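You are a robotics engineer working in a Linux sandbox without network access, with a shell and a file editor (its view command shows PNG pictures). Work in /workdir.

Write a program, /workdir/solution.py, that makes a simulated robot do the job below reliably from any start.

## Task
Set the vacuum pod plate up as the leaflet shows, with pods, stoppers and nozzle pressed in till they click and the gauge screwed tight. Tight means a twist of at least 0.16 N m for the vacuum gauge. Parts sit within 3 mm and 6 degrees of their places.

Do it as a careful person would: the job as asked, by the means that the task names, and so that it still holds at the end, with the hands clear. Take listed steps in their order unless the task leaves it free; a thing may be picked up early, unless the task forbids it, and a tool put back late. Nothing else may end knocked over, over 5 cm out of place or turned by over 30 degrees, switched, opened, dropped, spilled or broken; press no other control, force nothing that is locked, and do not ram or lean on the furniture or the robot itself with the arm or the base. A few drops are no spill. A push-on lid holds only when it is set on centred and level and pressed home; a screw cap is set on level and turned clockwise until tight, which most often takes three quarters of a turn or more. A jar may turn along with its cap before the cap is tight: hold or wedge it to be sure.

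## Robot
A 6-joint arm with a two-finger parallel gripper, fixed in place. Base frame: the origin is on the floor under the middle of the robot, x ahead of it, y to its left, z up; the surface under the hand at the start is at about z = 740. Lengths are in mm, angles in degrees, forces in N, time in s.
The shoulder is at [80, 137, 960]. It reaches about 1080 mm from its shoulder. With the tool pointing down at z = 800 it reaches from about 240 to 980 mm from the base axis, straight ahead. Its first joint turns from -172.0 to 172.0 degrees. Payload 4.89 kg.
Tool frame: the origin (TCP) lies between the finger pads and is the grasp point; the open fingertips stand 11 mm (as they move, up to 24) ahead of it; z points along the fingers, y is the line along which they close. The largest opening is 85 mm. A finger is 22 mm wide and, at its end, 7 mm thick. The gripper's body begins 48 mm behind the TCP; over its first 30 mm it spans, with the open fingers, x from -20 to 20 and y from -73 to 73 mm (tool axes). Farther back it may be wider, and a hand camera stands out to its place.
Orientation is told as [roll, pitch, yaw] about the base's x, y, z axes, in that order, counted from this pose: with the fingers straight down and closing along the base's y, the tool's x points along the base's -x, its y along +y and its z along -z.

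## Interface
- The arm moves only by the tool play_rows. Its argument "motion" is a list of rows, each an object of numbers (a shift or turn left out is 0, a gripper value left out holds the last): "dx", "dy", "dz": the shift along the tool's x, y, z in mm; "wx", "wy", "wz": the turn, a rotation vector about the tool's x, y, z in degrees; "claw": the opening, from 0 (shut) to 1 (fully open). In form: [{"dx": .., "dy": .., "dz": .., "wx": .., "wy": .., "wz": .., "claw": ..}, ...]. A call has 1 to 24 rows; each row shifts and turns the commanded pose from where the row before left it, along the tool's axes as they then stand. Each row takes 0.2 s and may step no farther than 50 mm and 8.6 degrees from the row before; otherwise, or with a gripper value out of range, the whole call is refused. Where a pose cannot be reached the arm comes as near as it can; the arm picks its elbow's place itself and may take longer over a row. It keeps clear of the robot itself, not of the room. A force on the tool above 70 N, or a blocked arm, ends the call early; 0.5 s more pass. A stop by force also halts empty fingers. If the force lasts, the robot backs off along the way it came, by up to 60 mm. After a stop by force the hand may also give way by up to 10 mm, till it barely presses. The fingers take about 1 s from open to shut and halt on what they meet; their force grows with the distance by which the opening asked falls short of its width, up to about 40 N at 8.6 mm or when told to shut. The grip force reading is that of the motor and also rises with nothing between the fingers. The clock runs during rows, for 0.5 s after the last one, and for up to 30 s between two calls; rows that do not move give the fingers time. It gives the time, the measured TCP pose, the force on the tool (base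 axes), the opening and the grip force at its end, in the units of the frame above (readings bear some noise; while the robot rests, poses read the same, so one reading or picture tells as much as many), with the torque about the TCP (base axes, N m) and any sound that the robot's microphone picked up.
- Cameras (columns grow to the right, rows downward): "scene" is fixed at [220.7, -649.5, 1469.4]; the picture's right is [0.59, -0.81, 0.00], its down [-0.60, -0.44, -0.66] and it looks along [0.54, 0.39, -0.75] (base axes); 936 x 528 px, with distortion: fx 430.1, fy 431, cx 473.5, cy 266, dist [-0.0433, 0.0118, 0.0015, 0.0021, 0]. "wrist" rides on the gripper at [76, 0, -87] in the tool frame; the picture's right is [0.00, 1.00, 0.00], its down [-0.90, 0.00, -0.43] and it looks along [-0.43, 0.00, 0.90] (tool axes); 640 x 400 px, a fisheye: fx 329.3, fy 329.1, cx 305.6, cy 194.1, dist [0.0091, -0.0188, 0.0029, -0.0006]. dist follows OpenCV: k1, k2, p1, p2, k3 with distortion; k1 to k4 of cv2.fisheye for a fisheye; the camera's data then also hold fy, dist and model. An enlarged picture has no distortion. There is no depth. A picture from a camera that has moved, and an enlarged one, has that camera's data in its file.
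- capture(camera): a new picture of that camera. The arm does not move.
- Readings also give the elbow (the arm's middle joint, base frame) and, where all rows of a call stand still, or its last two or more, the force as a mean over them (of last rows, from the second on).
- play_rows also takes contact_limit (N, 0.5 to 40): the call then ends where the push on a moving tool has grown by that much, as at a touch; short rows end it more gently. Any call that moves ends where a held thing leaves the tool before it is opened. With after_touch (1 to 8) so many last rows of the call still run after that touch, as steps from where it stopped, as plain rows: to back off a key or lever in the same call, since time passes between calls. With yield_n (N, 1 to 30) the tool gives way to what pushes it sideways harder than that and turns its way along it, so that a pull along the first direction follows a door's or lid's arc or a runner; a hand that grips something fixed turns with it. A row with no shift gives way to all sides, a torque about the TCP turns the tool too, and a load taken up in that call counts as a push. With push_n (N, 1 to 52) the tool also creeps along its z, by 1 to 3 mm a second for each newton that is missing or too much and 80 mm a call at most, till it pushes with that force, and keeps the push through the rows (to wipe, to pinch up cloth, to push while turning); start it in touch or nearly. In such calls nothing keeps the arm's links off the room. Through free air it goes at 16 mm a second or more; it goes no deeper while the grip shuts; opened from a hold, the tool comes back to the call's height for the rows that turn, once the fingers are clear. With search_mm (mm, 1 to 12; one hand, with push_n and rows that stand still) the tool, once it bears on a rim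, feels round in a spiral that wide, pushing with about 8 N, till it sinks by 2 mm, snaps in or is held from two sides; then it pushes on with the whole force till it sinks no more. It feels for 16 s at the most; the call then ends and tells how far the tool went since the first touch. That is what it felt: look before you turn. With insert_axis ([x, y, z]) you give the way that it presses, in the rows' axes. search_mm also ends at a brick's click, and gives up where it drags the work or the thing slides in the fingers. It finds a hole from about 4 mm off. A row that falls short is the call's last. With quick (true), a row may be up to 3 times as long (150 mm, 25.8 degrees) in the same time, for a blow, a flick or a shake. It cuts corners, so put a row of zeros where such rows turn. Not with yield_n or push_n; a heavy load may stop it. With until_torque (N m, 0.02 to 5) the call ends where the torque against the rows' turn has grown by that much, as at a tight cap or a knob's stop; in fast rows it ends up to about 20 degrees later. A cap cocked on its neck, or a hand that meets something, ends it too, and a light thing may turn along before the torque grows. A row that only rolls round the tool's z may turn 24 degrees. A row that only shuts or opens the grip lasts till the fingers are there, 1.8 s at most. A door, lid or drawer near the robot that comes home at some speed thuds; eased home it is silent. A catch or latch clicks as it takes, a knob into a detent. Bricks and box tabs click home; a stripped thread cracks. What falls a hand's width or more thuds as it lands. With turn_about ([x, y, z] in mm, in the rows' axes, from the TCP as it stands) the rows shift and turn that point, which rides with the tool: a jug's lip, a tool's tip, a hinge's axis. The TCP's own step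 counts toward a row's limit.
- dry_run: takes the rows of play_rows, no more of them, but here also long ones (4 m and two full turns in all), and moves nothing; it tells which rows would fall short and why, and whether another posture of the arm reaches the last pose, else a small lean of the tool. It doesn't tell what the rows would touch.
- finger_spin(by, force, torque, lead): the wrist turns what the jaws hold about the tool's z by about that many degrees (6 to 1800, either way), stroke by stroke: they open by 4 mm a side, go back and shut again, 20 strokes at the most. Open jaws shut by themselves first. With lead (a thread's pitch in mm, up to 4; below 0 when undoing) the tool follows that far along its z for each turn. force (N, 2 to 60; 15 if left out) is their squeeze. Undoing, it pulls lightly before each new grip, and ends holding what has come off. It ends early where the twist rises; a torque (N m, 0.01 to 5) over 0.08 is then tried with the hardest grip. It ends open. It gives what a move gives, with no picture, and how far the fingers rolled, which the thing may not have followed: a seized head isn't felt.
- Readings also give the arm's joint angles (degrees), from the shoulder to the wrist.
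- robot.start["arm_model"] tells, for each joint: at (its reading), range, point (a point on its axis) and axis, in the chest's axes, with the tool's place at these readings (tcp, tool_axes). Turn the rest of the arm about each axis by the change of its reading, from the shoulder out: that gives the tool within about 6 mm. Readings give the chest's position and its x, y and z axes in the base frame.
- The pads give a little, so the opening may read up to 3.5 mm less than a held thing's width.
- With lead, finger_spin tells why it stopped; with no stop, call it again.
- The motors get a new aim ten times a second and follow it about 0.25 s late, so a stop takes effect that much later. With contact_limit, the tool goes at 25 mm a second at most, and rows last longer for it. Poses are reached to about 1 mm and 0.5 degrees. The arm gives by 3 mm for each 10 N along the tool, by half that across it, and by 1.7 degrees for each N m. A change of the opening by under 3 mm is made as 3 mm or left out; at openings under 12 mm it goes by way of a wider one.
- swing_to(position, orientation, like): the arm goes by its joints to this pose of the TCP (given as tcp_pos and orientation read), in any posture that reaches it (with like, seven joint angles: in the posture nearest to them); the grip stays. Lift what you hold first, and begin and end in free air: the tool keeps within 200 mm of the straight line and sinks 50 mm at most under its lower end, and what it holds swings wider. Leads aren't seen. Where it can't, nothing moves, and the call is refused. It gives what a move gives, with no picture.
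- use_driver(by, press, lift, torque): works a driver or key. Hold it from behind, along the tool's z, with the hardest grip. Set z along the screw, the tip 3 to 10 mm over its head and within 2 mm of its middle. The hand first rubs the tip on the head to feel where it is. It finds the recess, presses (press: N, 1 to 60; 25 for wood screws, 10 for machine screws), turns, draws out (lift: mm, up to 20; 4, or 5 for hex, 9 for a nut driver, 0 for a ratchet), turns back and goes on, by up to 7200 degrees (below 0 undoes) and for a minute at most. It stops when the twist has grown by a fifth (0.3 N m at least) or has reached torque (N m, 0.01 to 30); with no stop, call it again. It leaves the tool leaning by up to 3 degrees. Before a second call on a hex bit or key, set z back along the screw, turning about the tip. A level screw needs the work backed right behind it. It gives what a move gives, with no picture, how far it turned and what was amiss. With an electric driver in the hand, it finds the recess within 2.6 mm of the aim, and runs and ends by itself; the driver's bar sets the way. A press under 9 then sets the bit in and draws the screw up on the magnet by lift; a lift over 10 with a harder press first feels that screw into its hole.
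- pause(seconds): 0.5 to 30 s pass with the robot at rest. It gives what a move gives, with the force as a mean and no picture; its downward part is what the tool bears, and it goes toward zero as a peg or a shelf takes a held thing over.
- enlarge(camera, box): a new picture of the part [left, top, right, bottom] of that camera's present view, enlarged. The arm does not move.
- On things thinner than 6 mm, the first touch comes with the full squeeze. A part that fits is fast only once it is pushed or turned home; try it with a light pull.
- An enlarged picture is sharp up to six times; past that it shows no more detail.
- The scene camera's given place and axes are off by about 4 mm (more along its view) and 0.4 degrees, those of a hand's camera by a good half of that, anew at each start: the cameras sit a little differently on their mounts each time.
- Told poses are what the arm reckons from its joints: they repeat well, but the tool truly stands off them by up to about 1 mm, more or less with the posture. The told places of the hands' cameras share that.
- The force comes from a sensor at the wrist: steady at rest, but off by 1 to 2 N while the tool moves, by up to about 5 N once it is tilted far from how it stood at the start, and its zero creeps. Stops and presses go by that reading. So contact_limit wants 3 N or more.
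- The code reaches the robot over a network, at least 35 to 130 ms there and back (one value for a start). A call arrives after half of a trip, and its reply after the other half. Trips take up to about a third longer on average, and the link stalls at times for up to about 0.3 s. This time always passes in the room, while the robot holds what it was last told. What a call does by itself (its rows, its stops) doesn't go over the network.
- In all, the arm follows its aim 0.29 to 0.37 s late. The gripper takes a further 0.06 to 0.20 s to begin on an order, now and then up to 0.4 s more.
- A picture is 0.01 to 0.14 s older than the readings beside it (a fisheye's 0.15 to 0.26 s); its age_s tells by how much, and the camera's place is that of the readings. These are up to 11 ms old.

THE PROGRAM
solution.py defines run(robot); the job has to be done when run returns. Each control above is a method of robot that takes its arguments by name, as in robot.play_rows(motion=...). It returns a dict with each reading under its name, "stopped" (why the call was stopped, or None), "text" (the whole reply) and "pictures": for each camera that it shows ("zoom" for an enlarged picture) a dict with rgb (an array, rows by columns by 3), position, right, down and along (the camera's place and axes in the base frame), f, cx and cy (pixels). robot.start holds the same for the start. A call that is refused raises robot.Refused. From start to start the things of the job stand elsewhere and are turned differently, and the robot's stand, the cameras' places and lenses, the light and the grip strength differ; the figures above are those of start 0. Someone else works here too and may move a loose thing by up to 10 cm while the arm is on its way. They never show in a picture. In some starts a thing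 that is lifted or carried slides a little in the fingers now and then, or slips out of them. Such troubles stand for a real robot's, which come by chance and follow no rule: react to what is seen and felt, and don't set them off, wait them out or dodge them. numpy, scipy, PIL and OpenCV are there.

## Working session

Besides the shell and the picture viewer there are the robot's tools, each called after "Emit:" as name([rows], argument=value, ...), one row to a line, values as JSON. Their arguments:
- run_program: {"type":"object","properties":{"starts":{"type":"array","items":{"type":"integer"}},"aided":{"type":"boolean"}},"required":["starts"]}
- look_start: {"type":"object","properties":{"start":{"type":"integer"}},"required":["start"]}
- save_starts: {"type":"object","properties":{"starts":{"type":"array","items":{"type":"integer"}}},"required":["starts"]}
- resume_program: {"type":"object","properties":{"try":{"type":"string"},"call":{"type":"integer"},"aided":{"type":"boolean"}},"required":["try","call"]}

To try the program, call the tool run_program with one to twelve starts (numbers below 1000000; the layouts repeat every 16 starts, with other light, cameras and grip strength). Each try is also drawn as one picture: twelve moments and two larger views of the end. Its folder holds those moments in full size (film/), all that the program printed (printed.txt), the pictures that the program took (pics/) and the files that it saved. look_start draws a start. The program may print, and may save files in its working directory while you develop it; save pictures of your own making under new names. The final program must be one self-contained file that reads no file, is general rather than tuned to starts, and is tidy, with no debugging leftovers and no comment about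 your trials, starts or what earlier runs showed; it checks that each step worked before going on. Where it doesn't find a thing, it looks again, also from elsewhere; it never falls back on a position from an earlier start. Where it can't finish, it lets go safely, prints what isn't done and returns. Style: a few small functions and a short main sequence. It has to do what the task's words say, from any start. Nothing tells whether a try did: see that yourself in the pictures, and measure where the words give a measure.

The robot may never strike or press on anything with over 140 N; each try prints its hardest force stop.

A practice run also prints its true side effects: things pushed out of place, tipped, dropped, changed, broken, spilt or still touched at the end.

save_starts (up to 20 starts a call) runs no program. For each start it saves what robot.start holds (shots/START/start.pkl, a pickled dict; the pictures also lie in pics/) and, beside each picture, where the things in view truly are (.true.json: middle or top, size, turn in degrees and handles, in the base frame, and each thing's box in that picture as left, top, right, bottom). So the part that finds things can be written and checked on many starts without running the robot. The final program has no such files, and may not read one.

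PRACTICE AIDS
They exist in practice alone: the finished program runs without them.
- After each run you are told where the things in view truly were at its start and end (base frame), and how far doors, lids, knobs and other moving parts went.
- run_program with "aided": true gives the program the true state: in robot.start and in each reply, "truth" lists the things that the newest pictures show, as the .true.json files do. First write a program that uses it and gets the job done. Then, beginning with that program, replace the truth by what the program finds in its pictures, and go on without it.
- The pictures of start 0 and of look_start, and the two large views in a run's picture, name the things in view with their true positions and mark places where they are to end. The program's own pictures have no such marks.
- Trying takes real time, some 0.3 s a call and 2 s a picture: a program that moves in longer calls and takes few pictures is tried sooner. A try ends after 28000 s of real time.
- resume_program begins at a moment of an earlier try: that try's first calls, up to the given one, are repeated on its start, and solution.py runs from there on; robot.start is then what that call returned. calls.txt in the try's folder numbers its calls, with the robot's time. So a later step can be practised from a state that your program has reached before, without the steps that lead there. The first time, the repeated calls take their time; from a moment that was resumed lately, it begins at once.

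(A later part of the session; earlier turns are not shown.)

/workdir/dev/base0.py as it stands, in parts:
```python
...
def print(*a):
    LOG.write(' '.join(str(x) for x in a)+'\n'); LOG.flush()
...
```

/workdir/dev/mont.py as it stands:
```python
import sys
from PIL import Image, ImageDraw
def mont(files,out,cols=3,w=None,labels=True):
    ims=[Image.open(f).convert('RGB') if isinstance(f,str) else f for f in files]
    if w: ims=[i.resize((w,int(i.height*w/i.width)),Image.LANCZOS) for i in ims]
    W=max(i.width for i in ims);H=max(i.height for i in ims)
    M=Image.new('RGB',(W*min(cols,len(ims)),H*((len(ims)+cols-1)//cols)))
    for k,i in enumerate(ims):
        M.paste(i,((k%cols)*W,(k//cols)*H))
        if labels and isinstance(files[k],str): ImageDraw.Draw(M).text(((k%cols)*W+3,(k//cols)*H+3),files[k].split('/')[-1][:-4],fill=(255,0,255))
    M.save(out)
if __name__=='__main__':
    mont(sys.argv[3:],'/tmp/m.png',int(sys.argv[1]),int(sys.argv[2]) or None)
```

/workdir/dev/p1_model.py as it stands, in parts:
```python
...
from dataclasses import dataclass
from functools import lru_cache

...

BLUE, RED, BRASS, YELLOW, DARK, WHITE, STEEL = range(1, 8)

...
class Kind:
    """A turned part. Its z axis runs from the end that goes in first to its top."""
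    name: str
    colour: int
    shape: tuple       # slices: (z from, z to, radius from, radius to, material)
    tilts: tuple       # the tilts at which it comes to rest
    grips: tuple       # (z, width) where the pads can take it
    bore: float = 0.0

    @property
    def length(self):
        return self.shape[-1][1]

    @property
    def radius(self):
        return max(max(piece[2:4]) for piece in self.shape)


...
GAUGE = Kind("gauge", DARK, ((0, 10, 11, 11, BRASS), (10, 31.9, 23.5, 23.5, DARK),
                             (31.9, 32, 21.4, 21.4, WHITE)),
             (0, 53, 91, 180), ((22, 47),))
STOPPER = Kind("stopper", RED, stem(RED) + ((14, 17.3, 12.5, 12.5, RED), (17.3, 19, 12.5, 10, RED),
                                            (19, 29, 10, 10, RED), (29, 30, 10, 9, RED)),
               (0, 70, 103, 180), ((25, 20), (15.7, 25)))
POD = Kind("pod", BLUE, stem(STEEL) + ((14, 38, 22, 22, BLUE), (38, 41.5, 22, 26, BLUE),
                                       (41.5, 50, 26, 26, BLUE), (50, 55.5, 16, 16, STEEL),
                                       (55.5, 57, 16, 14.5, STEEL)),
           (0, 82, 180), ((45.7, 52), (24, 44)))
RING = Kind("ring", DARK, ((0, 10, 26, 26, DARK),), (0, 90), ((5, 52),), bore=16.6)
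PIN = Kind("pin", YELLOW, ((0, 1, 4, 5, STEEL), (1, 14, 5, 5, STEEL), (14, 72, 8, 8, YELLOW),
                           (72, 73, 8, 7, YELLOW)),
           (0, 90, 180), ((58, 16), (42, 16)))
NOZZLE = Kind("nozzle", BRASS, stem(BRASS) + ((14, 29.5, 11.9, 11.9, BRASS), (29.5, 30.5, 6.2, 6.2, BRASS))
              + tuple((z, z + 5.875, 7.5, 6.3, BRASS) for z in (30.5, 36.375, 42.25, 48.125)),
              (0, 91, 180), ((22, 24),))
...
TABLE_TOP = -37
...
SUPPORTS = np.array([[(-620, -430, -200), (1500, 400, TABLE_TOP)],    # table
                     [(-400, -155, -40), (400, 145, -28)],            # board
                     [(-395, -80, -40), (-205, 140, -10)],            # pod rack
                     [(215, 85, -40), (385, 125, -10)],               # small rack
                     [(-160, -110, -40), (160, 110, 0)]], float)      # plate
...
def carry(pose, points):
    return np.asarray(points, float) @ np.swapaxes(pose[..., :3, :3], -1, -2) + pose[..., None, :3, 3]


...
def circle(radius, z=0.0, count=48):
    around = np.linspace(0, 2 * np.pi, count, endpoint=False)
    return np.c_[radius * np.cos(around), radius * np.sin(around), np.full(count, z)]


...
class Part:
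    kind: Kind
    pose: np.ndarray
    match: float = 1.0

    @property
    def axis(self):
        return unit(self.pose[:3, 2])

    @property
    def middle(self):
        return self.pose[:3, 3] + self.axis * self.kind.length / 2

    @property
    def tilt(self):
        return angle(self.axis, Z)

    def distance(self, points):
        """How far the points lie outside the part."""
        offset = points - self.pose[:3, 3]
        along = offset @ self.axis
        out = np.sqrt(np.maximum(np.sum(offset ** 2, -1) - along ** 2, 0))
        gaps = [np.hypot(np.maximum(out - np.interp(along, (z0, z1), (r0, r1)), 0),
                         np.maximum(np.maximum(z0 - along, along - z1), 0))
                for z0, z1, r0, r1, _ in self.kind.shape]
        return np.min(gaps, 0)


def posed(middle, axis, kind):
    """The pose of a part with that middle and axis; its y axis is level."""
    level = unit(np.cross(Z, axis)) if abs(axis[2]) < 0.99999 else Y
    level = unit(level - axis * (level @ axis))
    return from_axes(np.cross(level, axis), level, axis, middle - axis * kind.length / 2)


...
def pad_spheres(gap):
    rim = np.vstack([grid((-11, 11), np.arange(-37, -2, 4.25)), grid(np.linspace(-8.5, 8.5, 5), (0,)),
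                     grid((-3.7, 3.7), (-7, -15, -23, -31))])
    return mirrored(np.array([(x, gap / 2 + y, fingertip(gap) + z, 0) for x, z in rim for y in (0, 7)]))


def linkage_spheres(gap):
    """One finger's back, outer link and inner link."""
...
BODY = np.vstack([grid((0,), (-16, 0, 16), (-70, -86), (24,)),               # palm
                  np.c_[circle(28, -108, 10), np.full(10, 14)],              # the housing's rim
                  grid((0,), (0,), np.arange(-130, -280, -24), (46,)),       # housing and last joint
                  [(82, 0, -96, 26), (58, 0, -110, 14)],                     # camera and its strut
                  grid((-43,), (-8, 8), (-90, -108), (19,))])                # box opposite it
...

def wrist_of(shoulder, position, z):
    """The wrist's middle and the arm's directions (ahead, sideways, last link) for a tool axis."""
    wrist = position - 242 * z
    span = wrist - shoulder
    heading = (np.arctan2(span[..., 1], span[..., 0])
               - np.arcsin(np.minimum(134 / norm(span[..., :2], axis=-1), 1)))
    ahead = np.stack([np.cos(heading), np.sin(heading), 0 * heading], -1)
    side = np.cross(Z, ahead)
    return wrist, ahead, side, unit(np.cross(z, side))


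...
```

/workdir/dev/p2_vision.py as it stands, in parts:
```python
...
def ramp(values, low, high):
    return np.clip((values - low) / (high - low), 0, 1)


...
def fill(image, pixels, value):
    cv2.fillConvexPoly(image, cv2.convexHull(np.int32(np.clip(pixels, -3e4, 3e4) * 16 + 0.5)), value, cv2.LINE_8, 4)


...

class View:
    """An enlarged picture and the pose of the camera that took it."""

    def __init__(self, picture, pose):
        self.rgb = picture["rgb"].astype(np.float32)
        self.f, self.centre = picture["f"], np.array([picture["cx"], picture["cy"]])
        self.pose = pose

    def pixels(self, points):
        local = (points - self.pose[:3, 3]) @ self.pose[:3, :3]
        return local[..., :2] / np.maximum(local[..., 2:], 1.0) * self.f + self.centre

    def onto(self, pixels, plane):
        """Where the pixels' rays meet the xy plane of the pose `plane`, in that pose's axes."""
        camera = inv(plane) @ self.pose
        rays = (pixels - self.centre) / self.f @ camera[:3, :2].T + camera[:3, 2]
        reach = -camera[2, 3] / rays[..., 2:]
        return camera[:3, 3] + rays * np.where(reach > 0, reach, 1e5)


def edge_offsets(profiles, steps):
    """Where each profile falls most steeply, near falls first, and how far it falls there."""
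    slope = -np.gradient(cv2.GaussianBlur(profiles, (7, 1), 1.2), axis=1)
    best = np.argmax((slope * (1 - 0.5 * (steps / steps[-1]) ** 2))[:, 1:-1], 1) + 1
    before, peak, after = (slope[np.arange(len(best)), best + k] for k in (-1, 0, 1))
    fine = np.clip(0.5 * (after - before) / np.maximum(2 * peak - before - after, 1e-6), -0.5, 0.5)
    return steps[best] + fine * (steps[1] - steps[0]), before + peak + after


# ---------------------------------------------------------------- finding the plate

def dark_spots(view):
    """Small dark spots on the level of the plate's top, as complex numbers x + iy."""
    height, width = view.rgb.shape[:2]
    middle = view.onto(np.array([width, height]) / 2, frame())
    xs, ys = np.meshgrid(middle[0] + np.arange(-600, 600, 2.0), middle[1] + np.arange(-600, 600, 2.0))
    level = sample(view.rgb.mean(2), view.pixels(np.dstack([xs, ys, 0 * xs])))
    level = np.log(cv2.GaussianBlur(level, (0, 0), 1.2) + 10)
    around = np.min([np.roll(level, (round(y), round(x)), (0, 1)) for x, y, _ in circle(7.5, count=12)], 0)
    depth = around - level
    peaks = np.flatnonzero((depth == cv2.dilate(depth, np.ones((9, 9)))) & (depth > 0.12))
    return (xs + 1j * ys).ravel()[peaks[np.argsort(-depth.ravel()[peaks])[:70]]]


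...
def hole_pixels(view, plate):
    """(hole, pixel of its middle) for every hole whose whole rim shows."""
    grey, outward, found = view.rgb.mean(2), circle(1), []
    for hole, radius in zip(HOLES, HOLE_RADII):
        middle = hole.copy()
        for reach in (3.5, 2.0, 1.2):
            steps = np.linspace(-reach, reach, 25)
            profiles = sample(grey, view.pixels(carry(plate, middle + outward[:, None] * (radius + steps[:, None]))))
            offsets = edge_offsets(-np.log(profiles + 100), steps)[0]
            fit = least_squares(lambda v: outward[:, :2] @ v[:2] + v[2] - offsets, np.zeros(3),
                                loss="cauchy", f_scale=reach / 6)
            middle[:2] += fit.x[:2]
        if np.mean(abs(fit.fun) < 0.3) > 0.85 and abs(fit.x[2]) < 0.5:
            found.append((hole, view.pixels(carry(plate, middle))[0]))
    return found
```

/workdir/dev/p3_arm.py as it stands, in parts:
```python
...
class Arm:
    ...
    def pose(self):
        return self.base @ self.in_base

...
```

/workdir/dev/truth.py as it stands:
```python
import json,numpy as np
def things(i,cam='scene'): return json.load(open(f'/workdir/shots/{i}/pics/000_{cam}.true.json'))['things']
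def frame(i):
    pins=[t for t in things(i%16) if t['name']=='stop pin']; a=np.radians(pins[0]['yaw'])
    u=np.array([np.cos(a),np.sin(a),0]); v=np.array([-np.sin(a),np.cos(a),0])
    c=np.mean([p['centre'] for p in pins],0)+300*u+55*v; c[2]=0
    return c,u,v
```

```bash
cd /workdir/dev; cat > lib.py <<'EOF'
import pickle,sys,time
import numpy as np
np.set_printoptions(suppress=True, precision=2, linewidth=200)
def debug(*a): print(*a)
def load(*files):
    g=sys._getframe(1).f_globals
    g['debug']=debug
    for f in files: exec(compile(open('/workdir/dev/'+f).read(),f,'exec'),g)
EOF
python3 - <<'EOF'
import pickle,numpy as np
np.set_printoptions(suppress=True, precision=1, linewidth=200)
for s in (0,5,8,9):
    D=pickle.load(open(f'/workdir/runs/008_start{s}/data.pkl','rb'))
    print(s,D['grey'],D['shoulder'],len(D['data']))
    for t in D['truth']: print('  ',t['name'],t['c'],t['size'],t['yaw'],t['tilt'])
    print([ (i,d['name'],d.get('t',{}).get('name','')[:9]) for i,d in enumerate(D['data']) if d['name']=='near'])
EOF
python3 -c "
import json;print(json.load(open('/workdir/shots/0/pics/000_scene.true.json'))['things'][:3])"
```

```text
0 [120.6 120.8 114.2] [ -55.8 -560.4  183.1] 35
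   seal ring [ 256.4 -159.2  -25.1] [52.0, 52.0, 10.0] 148.0 17
   seal ring [ 127.3 -153.1  -23.1] [52.0, 52.0, 10.0] -166.0 0
   seal ring [402.7 -62.3 -24.1] [52.0, 52.0, 10.0] -159.0 20
   seal ring [278.6 -41.1 -23.1] [52.0, 52.0, 10.0] 86.0 0
   stop pin [-359.3  -57.3   10.9] [16.0, 16.0, 73.0] -90.0 0
   stop pin [-299.3  -56.9   10.9] [16.0, 16.0, 73.0] -90.0 0
   stop pin [-239.3  -56.5   10.9] [16.0, 16.0, 73.0] -90.0 0
   vacuum pod [-343.7 -150.2   -0.1] [52.0, 52.0, 57.0] 27.0 0
   vacuum pod [-486.9   23.8   -9.1] [52.0, 52.0, 57.0] 27.0 180
   vacuum pod [  -2.5 -187.   -13.1] [52.0, 52.0, 57.0] -101.0 82
   vacuum pod [-313.9  174.   -13.1] [52.0, 52.0, 57.0] 82.0 82
   port stopper [345.   53.4 -16.1] [25.0, 25.0, 30.0] 103.0 103
   port stopper [ 354.4 -161.6  -22.1] [25.0, 25.0, 30.0] 177.0 0
   hose nozzle [344.2  24.4 -16.1] [24.0, 24.0, 54.0] 153.0 91
   vacuum gauge [289.9  58.  -12.1] [47.0, 47.0, 32.0] 178.0 0
   pod plate [ 0.3  0.1 -7.1] [320.0, 220.0, 43.0] -90.0 0
[(6, 'near', 'seal ring'), (9, 'near', 'port stop'), (12, 'near', 'port stop'), (15, 'near', 'hose nozz'), (18, 'near', 'vacuum ga'), (21, 'near', 'seal ring'), (24, 'near', 'seal ring'), (27, 'near', 'vacuum po'), (30, 'near', 'vacuum po'), (33, 'near', 'vacuum po')]
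5 [ 99.9 101.9  91.5] [-120.2 -677.8  182.5] 29
   seal ring [406.3 -79.8 -25.4] [52.0, 52.0, 10.0] 86.0 17
   seal ring [ 324.8 -117.   -23.4] [52.0, 52.0, 10.0] -45.0 0
   seal ring [399.   48.2 -23.4] [52.0, 52.0, 10.0] -69.0 0
   seal ring [325.1 -32.1 -23.4] [52.0, 52.0, 10.0] -45.0 0
   stop pin [-360.1  -54.1   10.6] [16.0, 16.0, 73.0] -45.0 0
   stop pin [-300.   -55.    10.6] [16.0, 16.0, 73.0] -45.0 0
   stop pin [-239.9  -54.6   10.6] [16.0, 16.0, 73.0] -45.0 0
   vacuum pod [-485.1   -3.4   -9.4] [52.0, 52.0, 57.0] 145.0 180
   vacuum pod [-424.3  169.6  -13.4] [52.0, 52.0, 57.0] -2.0 82
   vacuum pod [-209.1 -126.8   -0.4] [52.0, 52.0, 57.0] -109.0 0
   vacuum pod [-409.9 -130.3   -9.4] [52.0, 52.0, 57.0] 45.0 0
   port stopper [ 125.2 -171.3  -25.4] [25.0, 25.0, 30.0] -77.0 72
   port stopper [263.7  -9.9 -13.4] [25.0, 25.0, 30.0] -148.0 0
   hose nozzle [ 218.8 -112.3  -16.4] [24.0, 24.0, 54.0] 137.0 91
   vacuum gauge [283.8  52.2 -12.4] [47.0, 47.0, 32.0] -131.0 0
[(6, 'near', 'seal ring'), (9, 'near', 'seal ring'), (12, 'near', 'vacuum ga'), (15, 'near', 'port stop'), (18, 'near', 'hose nozz'), (21, 'near', 'port stop'), (24, 'near', 'vacuum po'), (27, 'near', 'vacuum po')]
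8 [105.2 111.9 106.6] [-161.  -559.9  182.4] 29
   seal ring [ 189.3 -158.9  -24.6] [52.0, 52.0, 10.0] 30.0 19
   seal ring [ 309.3 -160.3  -24.6] [52.0, 52.0, 10.0] -81.0 18
   seal ring [240.7 -31.1 -23.6] [52.0, 52.0, 10.0] -90.0 0
   seal ring [309.9  42.7 -23.6] [52.0, 52.0, 10.0] -124.0 0
   stop pin [-359.4  -54.2   10.4] [16.0, 16.0, 73.0] -90.0 0
   stop pin [-299.4  -54.4   10.4] [16.0, 16.0, 73.0] -90.0 0
   stop pin [-239.4  -54.6   10.4] [16.0, 16.0, 73.0] -90.0 0
   vacuum pod [-435.1   54.   -13.6] [52.0, 52.0, 57.0] -5.0 82
   vacuum pod [-366.6 -121.2   -0.6] [52.0, 52.0, 57.0] -129.0 0
   vacuum pod [-216.7 -141.7   -0.6] [52.0, 52.0, 57.0] -151.0 0
   vacuum pod [-258.9  105.5    3.4] [52.0, 52.0, 57.0] -90.0 0
   port stopper [315.3 152.7 -22.6] [25.0, 25.0, 30.0] -39.0 0
   port stopper [394.6 -44.5 -13.6] [25.0, 25.0, 30.0] 105.0 0
   hose nozzle [345.7 -43.4 -16.6] [24.0, 24.0, 54.0] 40.0 91
   vacuum gauge [  65.2 -180.5  -17.6] [47.0, 47.0, 32.0] -116.0 53
   pod plate [ 0.8 -0.3 -7.6] [320.0, 220.0, 43.0] -90.0 0
[(6, 'near', 'port stop'), (9, 'near', 'hose nozz'), (12, 'near', 'port stop'), (15, 'near', 'seal ring'), (18, 'near', 'seal ring'), (21, 'near', 'seal ring'), (24, 'near', 'vacuum ga'), (27, 'near', 'vacuum po')]
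9 [119.2 121.  112.5] [ -54.9 -562.   182.5] 26
   seal ring [253.2 -73.3 -23.5] [52.0, 52.0, 10.0] -12.0 0
   seal ring [ 336.7 -121.6  -23.5] [52.0, 52.0, 10.0] -163.0 0
   seal ring [ -39.  -158.8  -23.5] [52.0, 52.0, 10.0] 163.0 21
   seal ring [330.6   2.3 -23.5] [52.0, 52.0, 10.0] -26.0 0
   stop pin [-358.9  -59.4   10.5] [16.0, 16.0, 73.0] -90.0 0
   stop pin [-298.9  -58.9   10.5] [16.0, 16.0, 73.0] -90.0 0
   stop pin [-238.9  -58.4   10.5] [16.0, 16.0, 73.0] -90.0 0
   vacuum pod [-349.5   15.7    3.5] [52.0, 52.0, 57.0] -90.0 0
   vacuum pod [-494.4  118.5   -9.5] [52.0, 52.0, 57.0] 48.0 180
   vacuum pod [-259.5   16.4    3.5] [52.0, 52.0, 57.0] -90.0 0
   vacuum pod [-326.5 -110.1   -0.5] [52.0, 52.0, 57.0] -11.0 0
   port stopper [399.4  28.9 -13.5] [25.0, 25.0, 30.0] 120.0 0
   port stopper [224.8 -14.6 -13.5] [25.0, 25.0, 30.0] -4.0 0
   hose nozzle [262.8 221.8 -25.5] [24.0, 24.0, 54.0] 7.0 91
   vacuum gauge [ 102.2 -188.6  -14.5] [47.0, 47.0, 32.0] 91.0 91
   pod plate [ 0.6 -1.4 -7.5] [320.0, 220.0, 43.0] -90.0 0
[(6, 'near', 'port stop'), (9, 'near', 'seal ring'), (12, 'near', 'hose nozz'), (15, 'near', 'port stop'), (18, 'near', 'vacuum ga'), (21, 'near', 'seal ring'), (24, 'near', 'vacuum po')]
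[{'name': 'seal ring', 'centre': [459.0, -315.0, 752.0], 'size': [52.0, 52.0, 10.0], 'yaw': 148.0, 'tilt': 17, 'foot_top_z': [737.0, 768.0], 'box': [391, 350, 420, 380]}, {'name': 'seal ring', 'centre': [466.0, -186.0, 754.0], 'size': [52.0, 52.0, 10.0], 'yaw': -166.0, 'tilt': 0, 'foot_top_z': [749.0, 759.0], 'box': [345, 315, 372, 340]}, {'name': 'seal ring', 'centre': [555.0, -462.0, 753.0], 'size': [52.0, 52.0, 10.0], 'yaw': -159.0, 'tilt': 20, 'foot_top_z': [737.0, 769.0], 'box': [485, 355, 513, 384]}]
```

```bash
cd /workdir/dev; python3 - <<'EOF'
from truth import *
for i in range(16):
    c,u,v=frame(i); a=np.degrees(np.arctan2(u[1],u[0]))
    seen=[]
    out=[]
    for t in things(i)+things(i,'wrist'):
        if t['name'] in('stop pin','pod plate'): continue
        p=np.array(t['centre'])-c; p=np.array([p@u,p@v,p[2]-777])
        if any(np.linalg.norm(p-q)<3 for q in seen): continue
        seen.append(p)
        az=(t['yaw']-90-a+180)%360-180
        out.append('%s(%d,%d,%d%s)'%(t['name'].split()[1][:2],*p,' t%d a%d'%(t['tilt'],az) if t['tilt'] else ''))
    print(i,' '.join(out))
EOF
python3 - <<'EOF'
import pickle,numpy as np,sys
sys.path.insert(0,'/workdir/dev')
from mont import mont
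from PIL import Image
ims=[]
for s,idx in ((9,(18,19)),(8,(24,25)),(0,(18,19))):
    D=pickle.load(open(f'/workdir/runs/008_start{s}/data.pkl','rb'))
    ims+=[Image.fromarray(D['data'][i]['rgb']) for i in idx]
mont(ims,'/tmp/m.png',3,480)
EOF
```

```text
0 ri(255,-161,-25 t17 a148) ri(125,-154,-23) ri(402,-65,-24 t20 a-159) ri(278,-43,-23) po(-345,-147,0) po(-487,27,-9 t180 a27) po(-4,-187,-13 t82 a-101) po(-313,176,-13 t82 a82) st(345,50,-16 t103 a103) st(353,-164,-22) no(344,21,-16 t91 a153) ga(290,55,-12)
1 ri(226,-126,-23) ri(325,-115,-23) ri(240,-30,-23) ri(395,37,-23) po(-230,-111,0) po(-350,105,4) po(-331,-126,0) po(-260,105,4) st(363,-56,-13) st(225,28,-13) no(504,145,-25 t91 a-80) ga(393,-151,-12)
2 ri(155,-165,-26 t15 a179) ri(257,-113,-23) ri(399,-163,-26 t13 a-91) ri(339,-35,-23) po(-314,-125,0) po(-394,-120,0) po(-213,-150,0) po(-260,105,4) st(286,190,-22 t180 a-34) st(289,52,-13) no(231,-19,-16 t91 a105) ga(343,46,-12)
3 ri(205,-161,-25 t18 a105) ri(309,-162,-25 t17 a-13) ri(239,-53,-23) ri(406,-83,-25 t17 a57) po(-432,117,-13 t82 a2) po(-274,-163,-9) po(-395,-129,0) po(-260,105,4) st(240,104,-9) st(337,-100,-13) no(264,63,-16 t91 a-89) ga(325,-22,-12)
4 ri(240,-115,-23) ri(325,-115,-23) ri(238,-17,-23) ri(407,-70,-25 t17 a-106) po(-350,20,4) po(-362,-134,0) po(-260,20,4) po(-312,178,-13 t82 a-75) st(334,224,-24 t103 a92) st(192,132,-13) no(268,62,-16 t91 a-98) ga(346,45,-12)
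5 ri(406,-77,-25 t17 a41) ri(325,-114,-23) ri(398,50,-23) ri(325,-30,-23) po(-485,-4,-9 t180 a100) po(-425,168,-13 t82 a-47) po(-208,-126,0) po(-409,-131,-9) st(125,-170,-25 t72 a-122) st(263,-8,-13) no(219,-110,-16 t91 a92) ga(283,54,-12)
6 ri(276,-144,-23) ri(398,-156,-26 t14 a-73) ri(240,-30,-23) ri(369,-44,-23) po(-342,-131,0) po(-484,23,-9 t180 a151) po(-260,20,4) po(-258,-142,0) st(357,29,-13) st(483,109,-25 t70 a3) no(249,228,-25 t91 a-3) ga(285,39,-12)
7 ri(228,-133,-23) ri(377,-139,-23) ri(237,31,-23) ri(334,25,-23) po(-350,20,4) po(-350,105,4) po(-292,-163,-9) po(-260,105,4) st(309,-99,-13) st(390,142,-13) no(193,131,-16 t91 a-60) ga(396,-59,-12)
8 ri(189,-158,-24 t19 a30) ri(309,-159,-24 t18 a-81) ri(240,-30,-23) ri(309,43,-23) po(-436,53,-13 t82 a-5) po(-367,-121,0) po(-217,-142,0) po(-260,105,4) st(314,153,-22) st(394,-43,-13) no(345,-42,-16 t91 a40) ga(64,-180,-17 t53 a-116)
9 ri(252,-74,-23) ri(335,-123,-23) ri(-41,-157,-23 t21 a163) ri(330,0,-23) po(-350,20,4) po(-494,124,-9 t180 a48) po(-260,20,4) po(-328,-105,0) st(399,26,-13) st(224,-15,-13) no(264,220,-25 t91 a7) ga(99,-188,-14 t91 a91)
10 ri(404,-15,-24 t18 a123) ri(389,-147,-24 t19 a-139) ri(111,-161,-25 t17 a55) ri(208,-87,-23) po(-350,20,4) po(-395,178,-13 t82 a-91) po(-351,-142,0) po(-260,105,4) st(268,-58,-13) st(309,168,-24 t103 a119) no(389,204,-25 t91 a150) ga(237,38,-12) ru(645,-212,-9)
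11 ri(174,-158,-24 t19 a157) ri(298,-144,-23) ri(240,-30,-23) ri(364,-53,-23) po(-492,9,-9 t180 a-59) po(-261,177,-13 t82 a-89) po(-386,-140,0) po(-284,-147,0) st(229,62,-13) st(432,90,-25 t69 a-180) no(351,64,-16 t91 a-89) ga(395,-137,-12)
12 ri(225,-120,-23) ri(386,-131,-23) ri(240,-30,-23) ri(325,-30,-23) po(-293,-140,0) po(-423,171,-13 t82 a85) po(-543,43,-13 t82 a29) po(-271,178,-13 t82 a-75) st(294,153,-22) st(314,-127,-13) no(247,47,-16 t91 a-135) ga(365,37,-12)
13 ri(102,-164,-25 t16 a104) ri(383,-107,-23) ri(240,-30,-23) ri(221,-123,-23) po(-309,-182,-13 t82 a125) po(-350,105,4) po(-260,20,4) po(-262,178,-13 t82 a-74) st(358,54,-16 t70 a88) st(394,-10,-13) no(306,238,-25 t91 a-6) ga(255,44,-12)
14 ri(397,-158,-26 t14 a-173) ri(290,-149,-23) ri(240,-30,-23) ri(379,26,-23) po(-341,-118,0) po(-500,108,-9 t180 a80) po(-251,-142,0) po(-260,105,4) st(242,223,-25 t70 a96) st(300,104,-9) no(379,-73,-16 t91 a91) ga(285,39,-12)
15 ri(249,-129,-23) ri(350,-120,-23) ri(240,-30,-23) ri(393,-51,-23) po(-350,20,4) po(-491,118,-9 t180 a-106) po(-260,20,4) po(-238,-114,0) st(101,-148,-13) st(270,22,-13) no(286,249,-25 t91 a1) ga(389,40,-12) pa(0,-5,-24)
```

View /tmp/m.png

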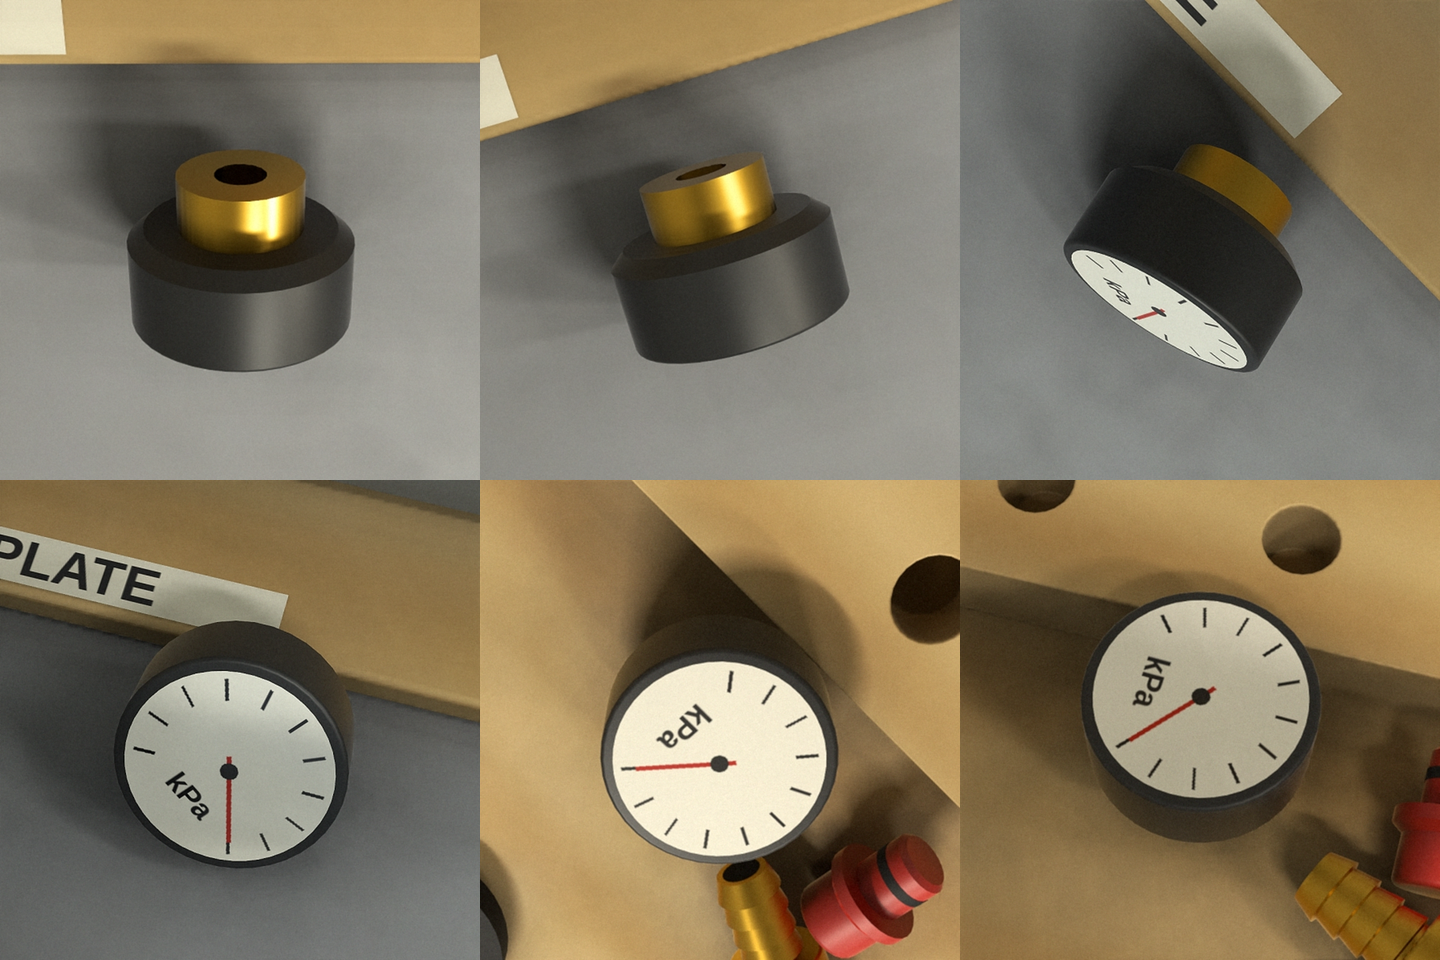

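```bash
cd /workdir/dev; cat > t1.py <<'EOF'
from lib import *
load('p1_model.py','p2_vision.py')
from mont import mont
from PIL import Image
ims=[]
sel=[(0,14),(0,15),(9,12),(8,9),(5,1),(0,30)]
for s,i in sel:
    D=pickle.load(open(f'/workdir/runs/008_start{s}/data.pkl','rb'))
    d=D['data'][i]
    c=cv2.GaussianBlur(d['rgb'].astype(np.float32),(0,0),1.0)/D['grey']
    R,G,B=c.transpose(2,0,1); e=0.06
    g=lambda m,lo,hi: Image.fromarray(cv2.applyColorMap((ramp(m,lo,hi)*255).astype(np.uint8),cv2.COLORMAP_JET)[...,::-1].copy())
    ims+=[Image.fromarray(d['rgb']),g((B-R)/(B+R+e),-.5,.5),g((R-G)/(R+G+e),0,.5),g((G-B)/(G+B+e),0,1),g(np.log((G+B)/2+.02),-2.5,.7)]
mont(ims,'/tmp/m.png',5,300)
EOF
python3 t1.py
```

```text
(no output)
```

View /tmp/m.png

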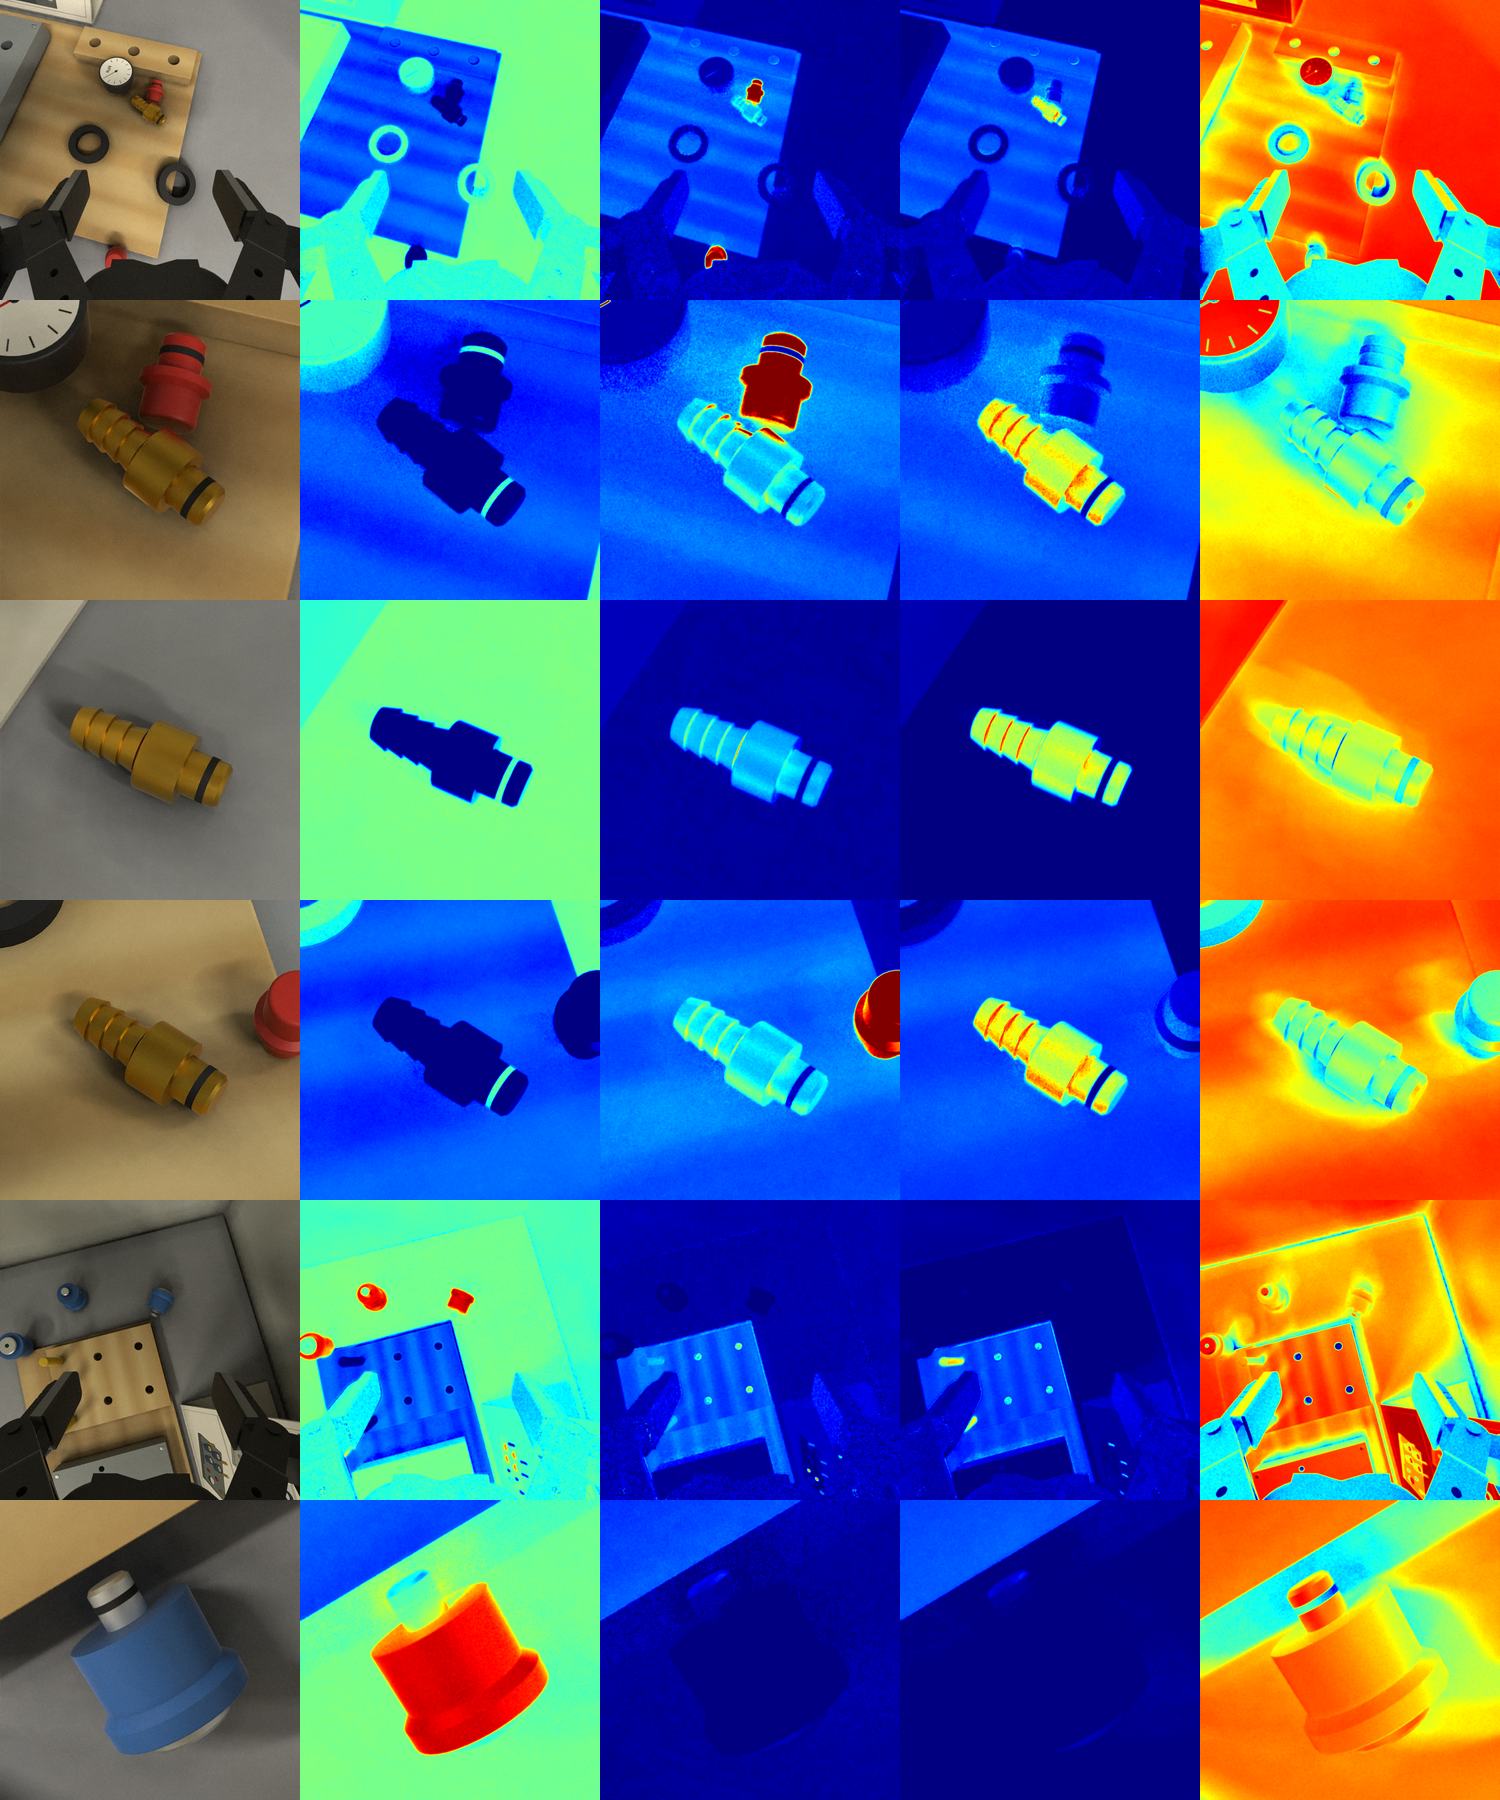

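```bash
cd /workdir/dev; python3 - <<'EOF'
import re
s=open('p1_model.py').read()
s=s.replace("BLUE, RED, BRASS, YELLOW, DARK, WHITE, STEEL = range(1, 8)","BLUE, RED, GOLD, DARK, WHITE, PLAIN = range(1, 7)")
s=s.replace("BRASS","GOLD").replace("YELLOW","GOLD").replace("STEEL","PLAIN")
s=s.replace('''((0, 10, 11, 11, GOLD), (10, 31.9, 23.5, 23.5, DARK),
                             (31.9, 32, 21.4, 21.4, WHITE)),''','''((0, 12, 13, 13, GOLD), (12, 14.5, 21, 23.5, DARK), (14.5, 31, 23.5, 23.5, DARK),
                             (31, 31.9, 23.5, 22.5, DARK), (31.9, 32, 21.4, 21.4, WHITE)),''')
s=s.replace('''    name: str
    colour: int''','''    name: str
    count: int
    colour: int''')
for n,c in (("gauge",1),("stopper",2),("pod",4),("ring",4),("pin",3),("nozzle",1)):
    s=s.replace('Kind("%s", '%n,'Kind("%s", %d, '%(n,c))
s=s.replace('''    match: float = 1.0
''','''    match: float = 1.0
    views: tuple = ()      # the pictures that the pose rests on
''')
open('p1_model.py','w').write(s)

s=open('p2_vision.py').read()
old=s[s.index("class View:"):s.index("    def pixels(self, points):")]
new='''class View:
    """An enlarged picture, the pose of the camera that took it, and the hand's pieces before it."""

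    def __init__(self, picture, pose, grey=128.0, hand=()):
        self.rgb = (picture["rgb"] / grey).astype(np.float32)
        self.f, self.centre = picture["f"], np.array([picture["cx"], picture["cy"]])
        self.pose, self.hand = pose, hand

    @property
    def eye(self):
        return self.pose[:3, 3]

    @cached_property
    def free(self):
        """1 where the hand does not hide the scene."""
        free = np.ones(self.rgb.shape[:2], np.float32)
        for spheres in self.hand:
            outlines = spheres[:, None, :3] + (spheres[:, None, 3:] + 1.0) * circle(1, count=8) @ self.pose[:3, :3].T
            fill(free, self.pixels(outlines.reshape(-1, 3)), 0)
        return free

    @cached_property
    def colours(self):
        """For each material, how much every pixel looks like it (0 to 1)."""
        r, g, b = cv2.split(cv2.GaussianBlur(self.rgb, (0, 0), 0.8) + 0.03)
        shade = (g + b) / 2
        span = int(np.clip(self.f * 45 / (self.eye[2] - TABLE_TOP), 9, 301))
        light = np.minimum(cv2.blur(cv2.dilate(shade, np.ones((span, span))), (span, span)), 1.25)
        neutral = ramp(abs(r - b) / (r + b), 0.3, 0.15)
        maps = np.zeros((PLAIN + 1, *shade.shape), np.float32)
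        maps[BLUE] = ramp((b - r) / (b + r), 0.08, 0.32)
        maps[RED] = ramp((r - g) / (r + g), 0.25, 0.48)
        maps[GOLD] = ramp((g - b) / (g + b), 0.3, 0.54)
        maps[DARK] = ramp(shade / light, 0.65, 0.35) * neutral
        maps[WHITE] = ramp(shade / light, 0.6, 0.85) * neutral
        return maps

    def scale(self, point):
        """Pixels for each millimetre at the point."""
        return self.f / max((point - self.eye) @ self.pose[:3, 2], 1.0)

'''
s=s.replace(old,new)
s=s.replace("np.log(cv2.GaussianBlur(level, (0, 0), 1.2) + 10)","np.log(cv2.GaussianBlur(level, (0, 0), 1.2) + 0.08)").replace("-np.log(profiles + 100)","-np.log(profiles + 0.8)")
open('p2_vision.py','w').write(s)
s=open('p1_model.py').read()
s=s.replace("from functools import lru_cache","from functools import cached_property, lru_cache")
s=s.replace('''def wrist_of(''','''def hand_pieces(gap):
    """The convex pieces of the hand that its camera sees."""
    pads, links = pad_spheres(gap), linkage_spheres(gap)
    finger = [np.vstack([pads[pads[:, 1] > 0], links[:10]]), links[10:20], links[20:]]
    return finger + [piece * (1, -1, 1, 1) for piece in finger] + [BODY[:6]]


def wrist_of(''')
open('p1_model.py','w').write(s)
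EOF
cat > off.py <<'EOF'
# offline helpers
from mont import mont
from PIL import Image
DATA={s:pickle.load(open(f'/workdir/runs/008_start{s}/data.pkl','rb')) for s in (0,5,8,9)}
def getview(s,i):
    D=DATA[s]; d=D['data'][i]
    return View(d,d['pose'],D['grey'],[np.c_[carry(d['tool'],p[:,:3]),p[:,3]] for p in hand_pieces(d['gap'])])
def img(v): return np.clip(v.rgb*125,0,255).astype(np.uint8).copy()
def outline(im,lab,col):
    e=cv2.morphologyEx(lab.astype(np.uint8),cv2.MORPH_GRADIENT,np.ones((2,2)))>0
    im[e]=col
NAMES={'seal ring':RING,'stop pin':PIN,'vacuum pod':POD,'port stopper':STOPPER,'hose nozzle':NOZZLE,'vacuum gauge':GAUGE}
def truthpart(t,base):
    a=np.radians(t['yaw']-90); ti=np.radians(t['tilt']); k=NAMES[t['name']]
    ax=base[:3,:3]@np.array([np.cos(a)*np.sin(ti),np.sin(a)*np.sin(ti),np.cos(ti)])
    return Part(k,posed(carry(base,t['centre'])[0],ax,k))
EOF
cat > t2.py <<'EOF'
from lib import *
load('p1_model.py','p2_vision.py','off.py')
ims=[]
for s,i in [(0,14),(5,1),(8,3)]:
    v=getview(s,i); im=img(v); outline(im,v.free,(255,0,255))
    for b in SUPPORTS[1:]:
        c=np.array([[b[0,0],b[0,1],b[1,2]],[b[1,0],b[0,1],b[1,2]],[b[1,0],b[1,1],b[1,2]],[b[0,0],b[1,1],b[1,2]]])
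        cv2.polylines(im,[v.pixels(c).astype(np.int32)],True,(0,255,0))
    ims+=[Image.fromarray(im),Image.fromarray((np.dstack([v.colours[DARK],v.colours[GOLD],v.colours[WHITE]*.5])*255).astype(np.uint8))]
mont(ims[0::2]+ims[1::2],'/tmp/m.png',3,520)
EOF
python3 t2.py
```

```text
(no output)
```

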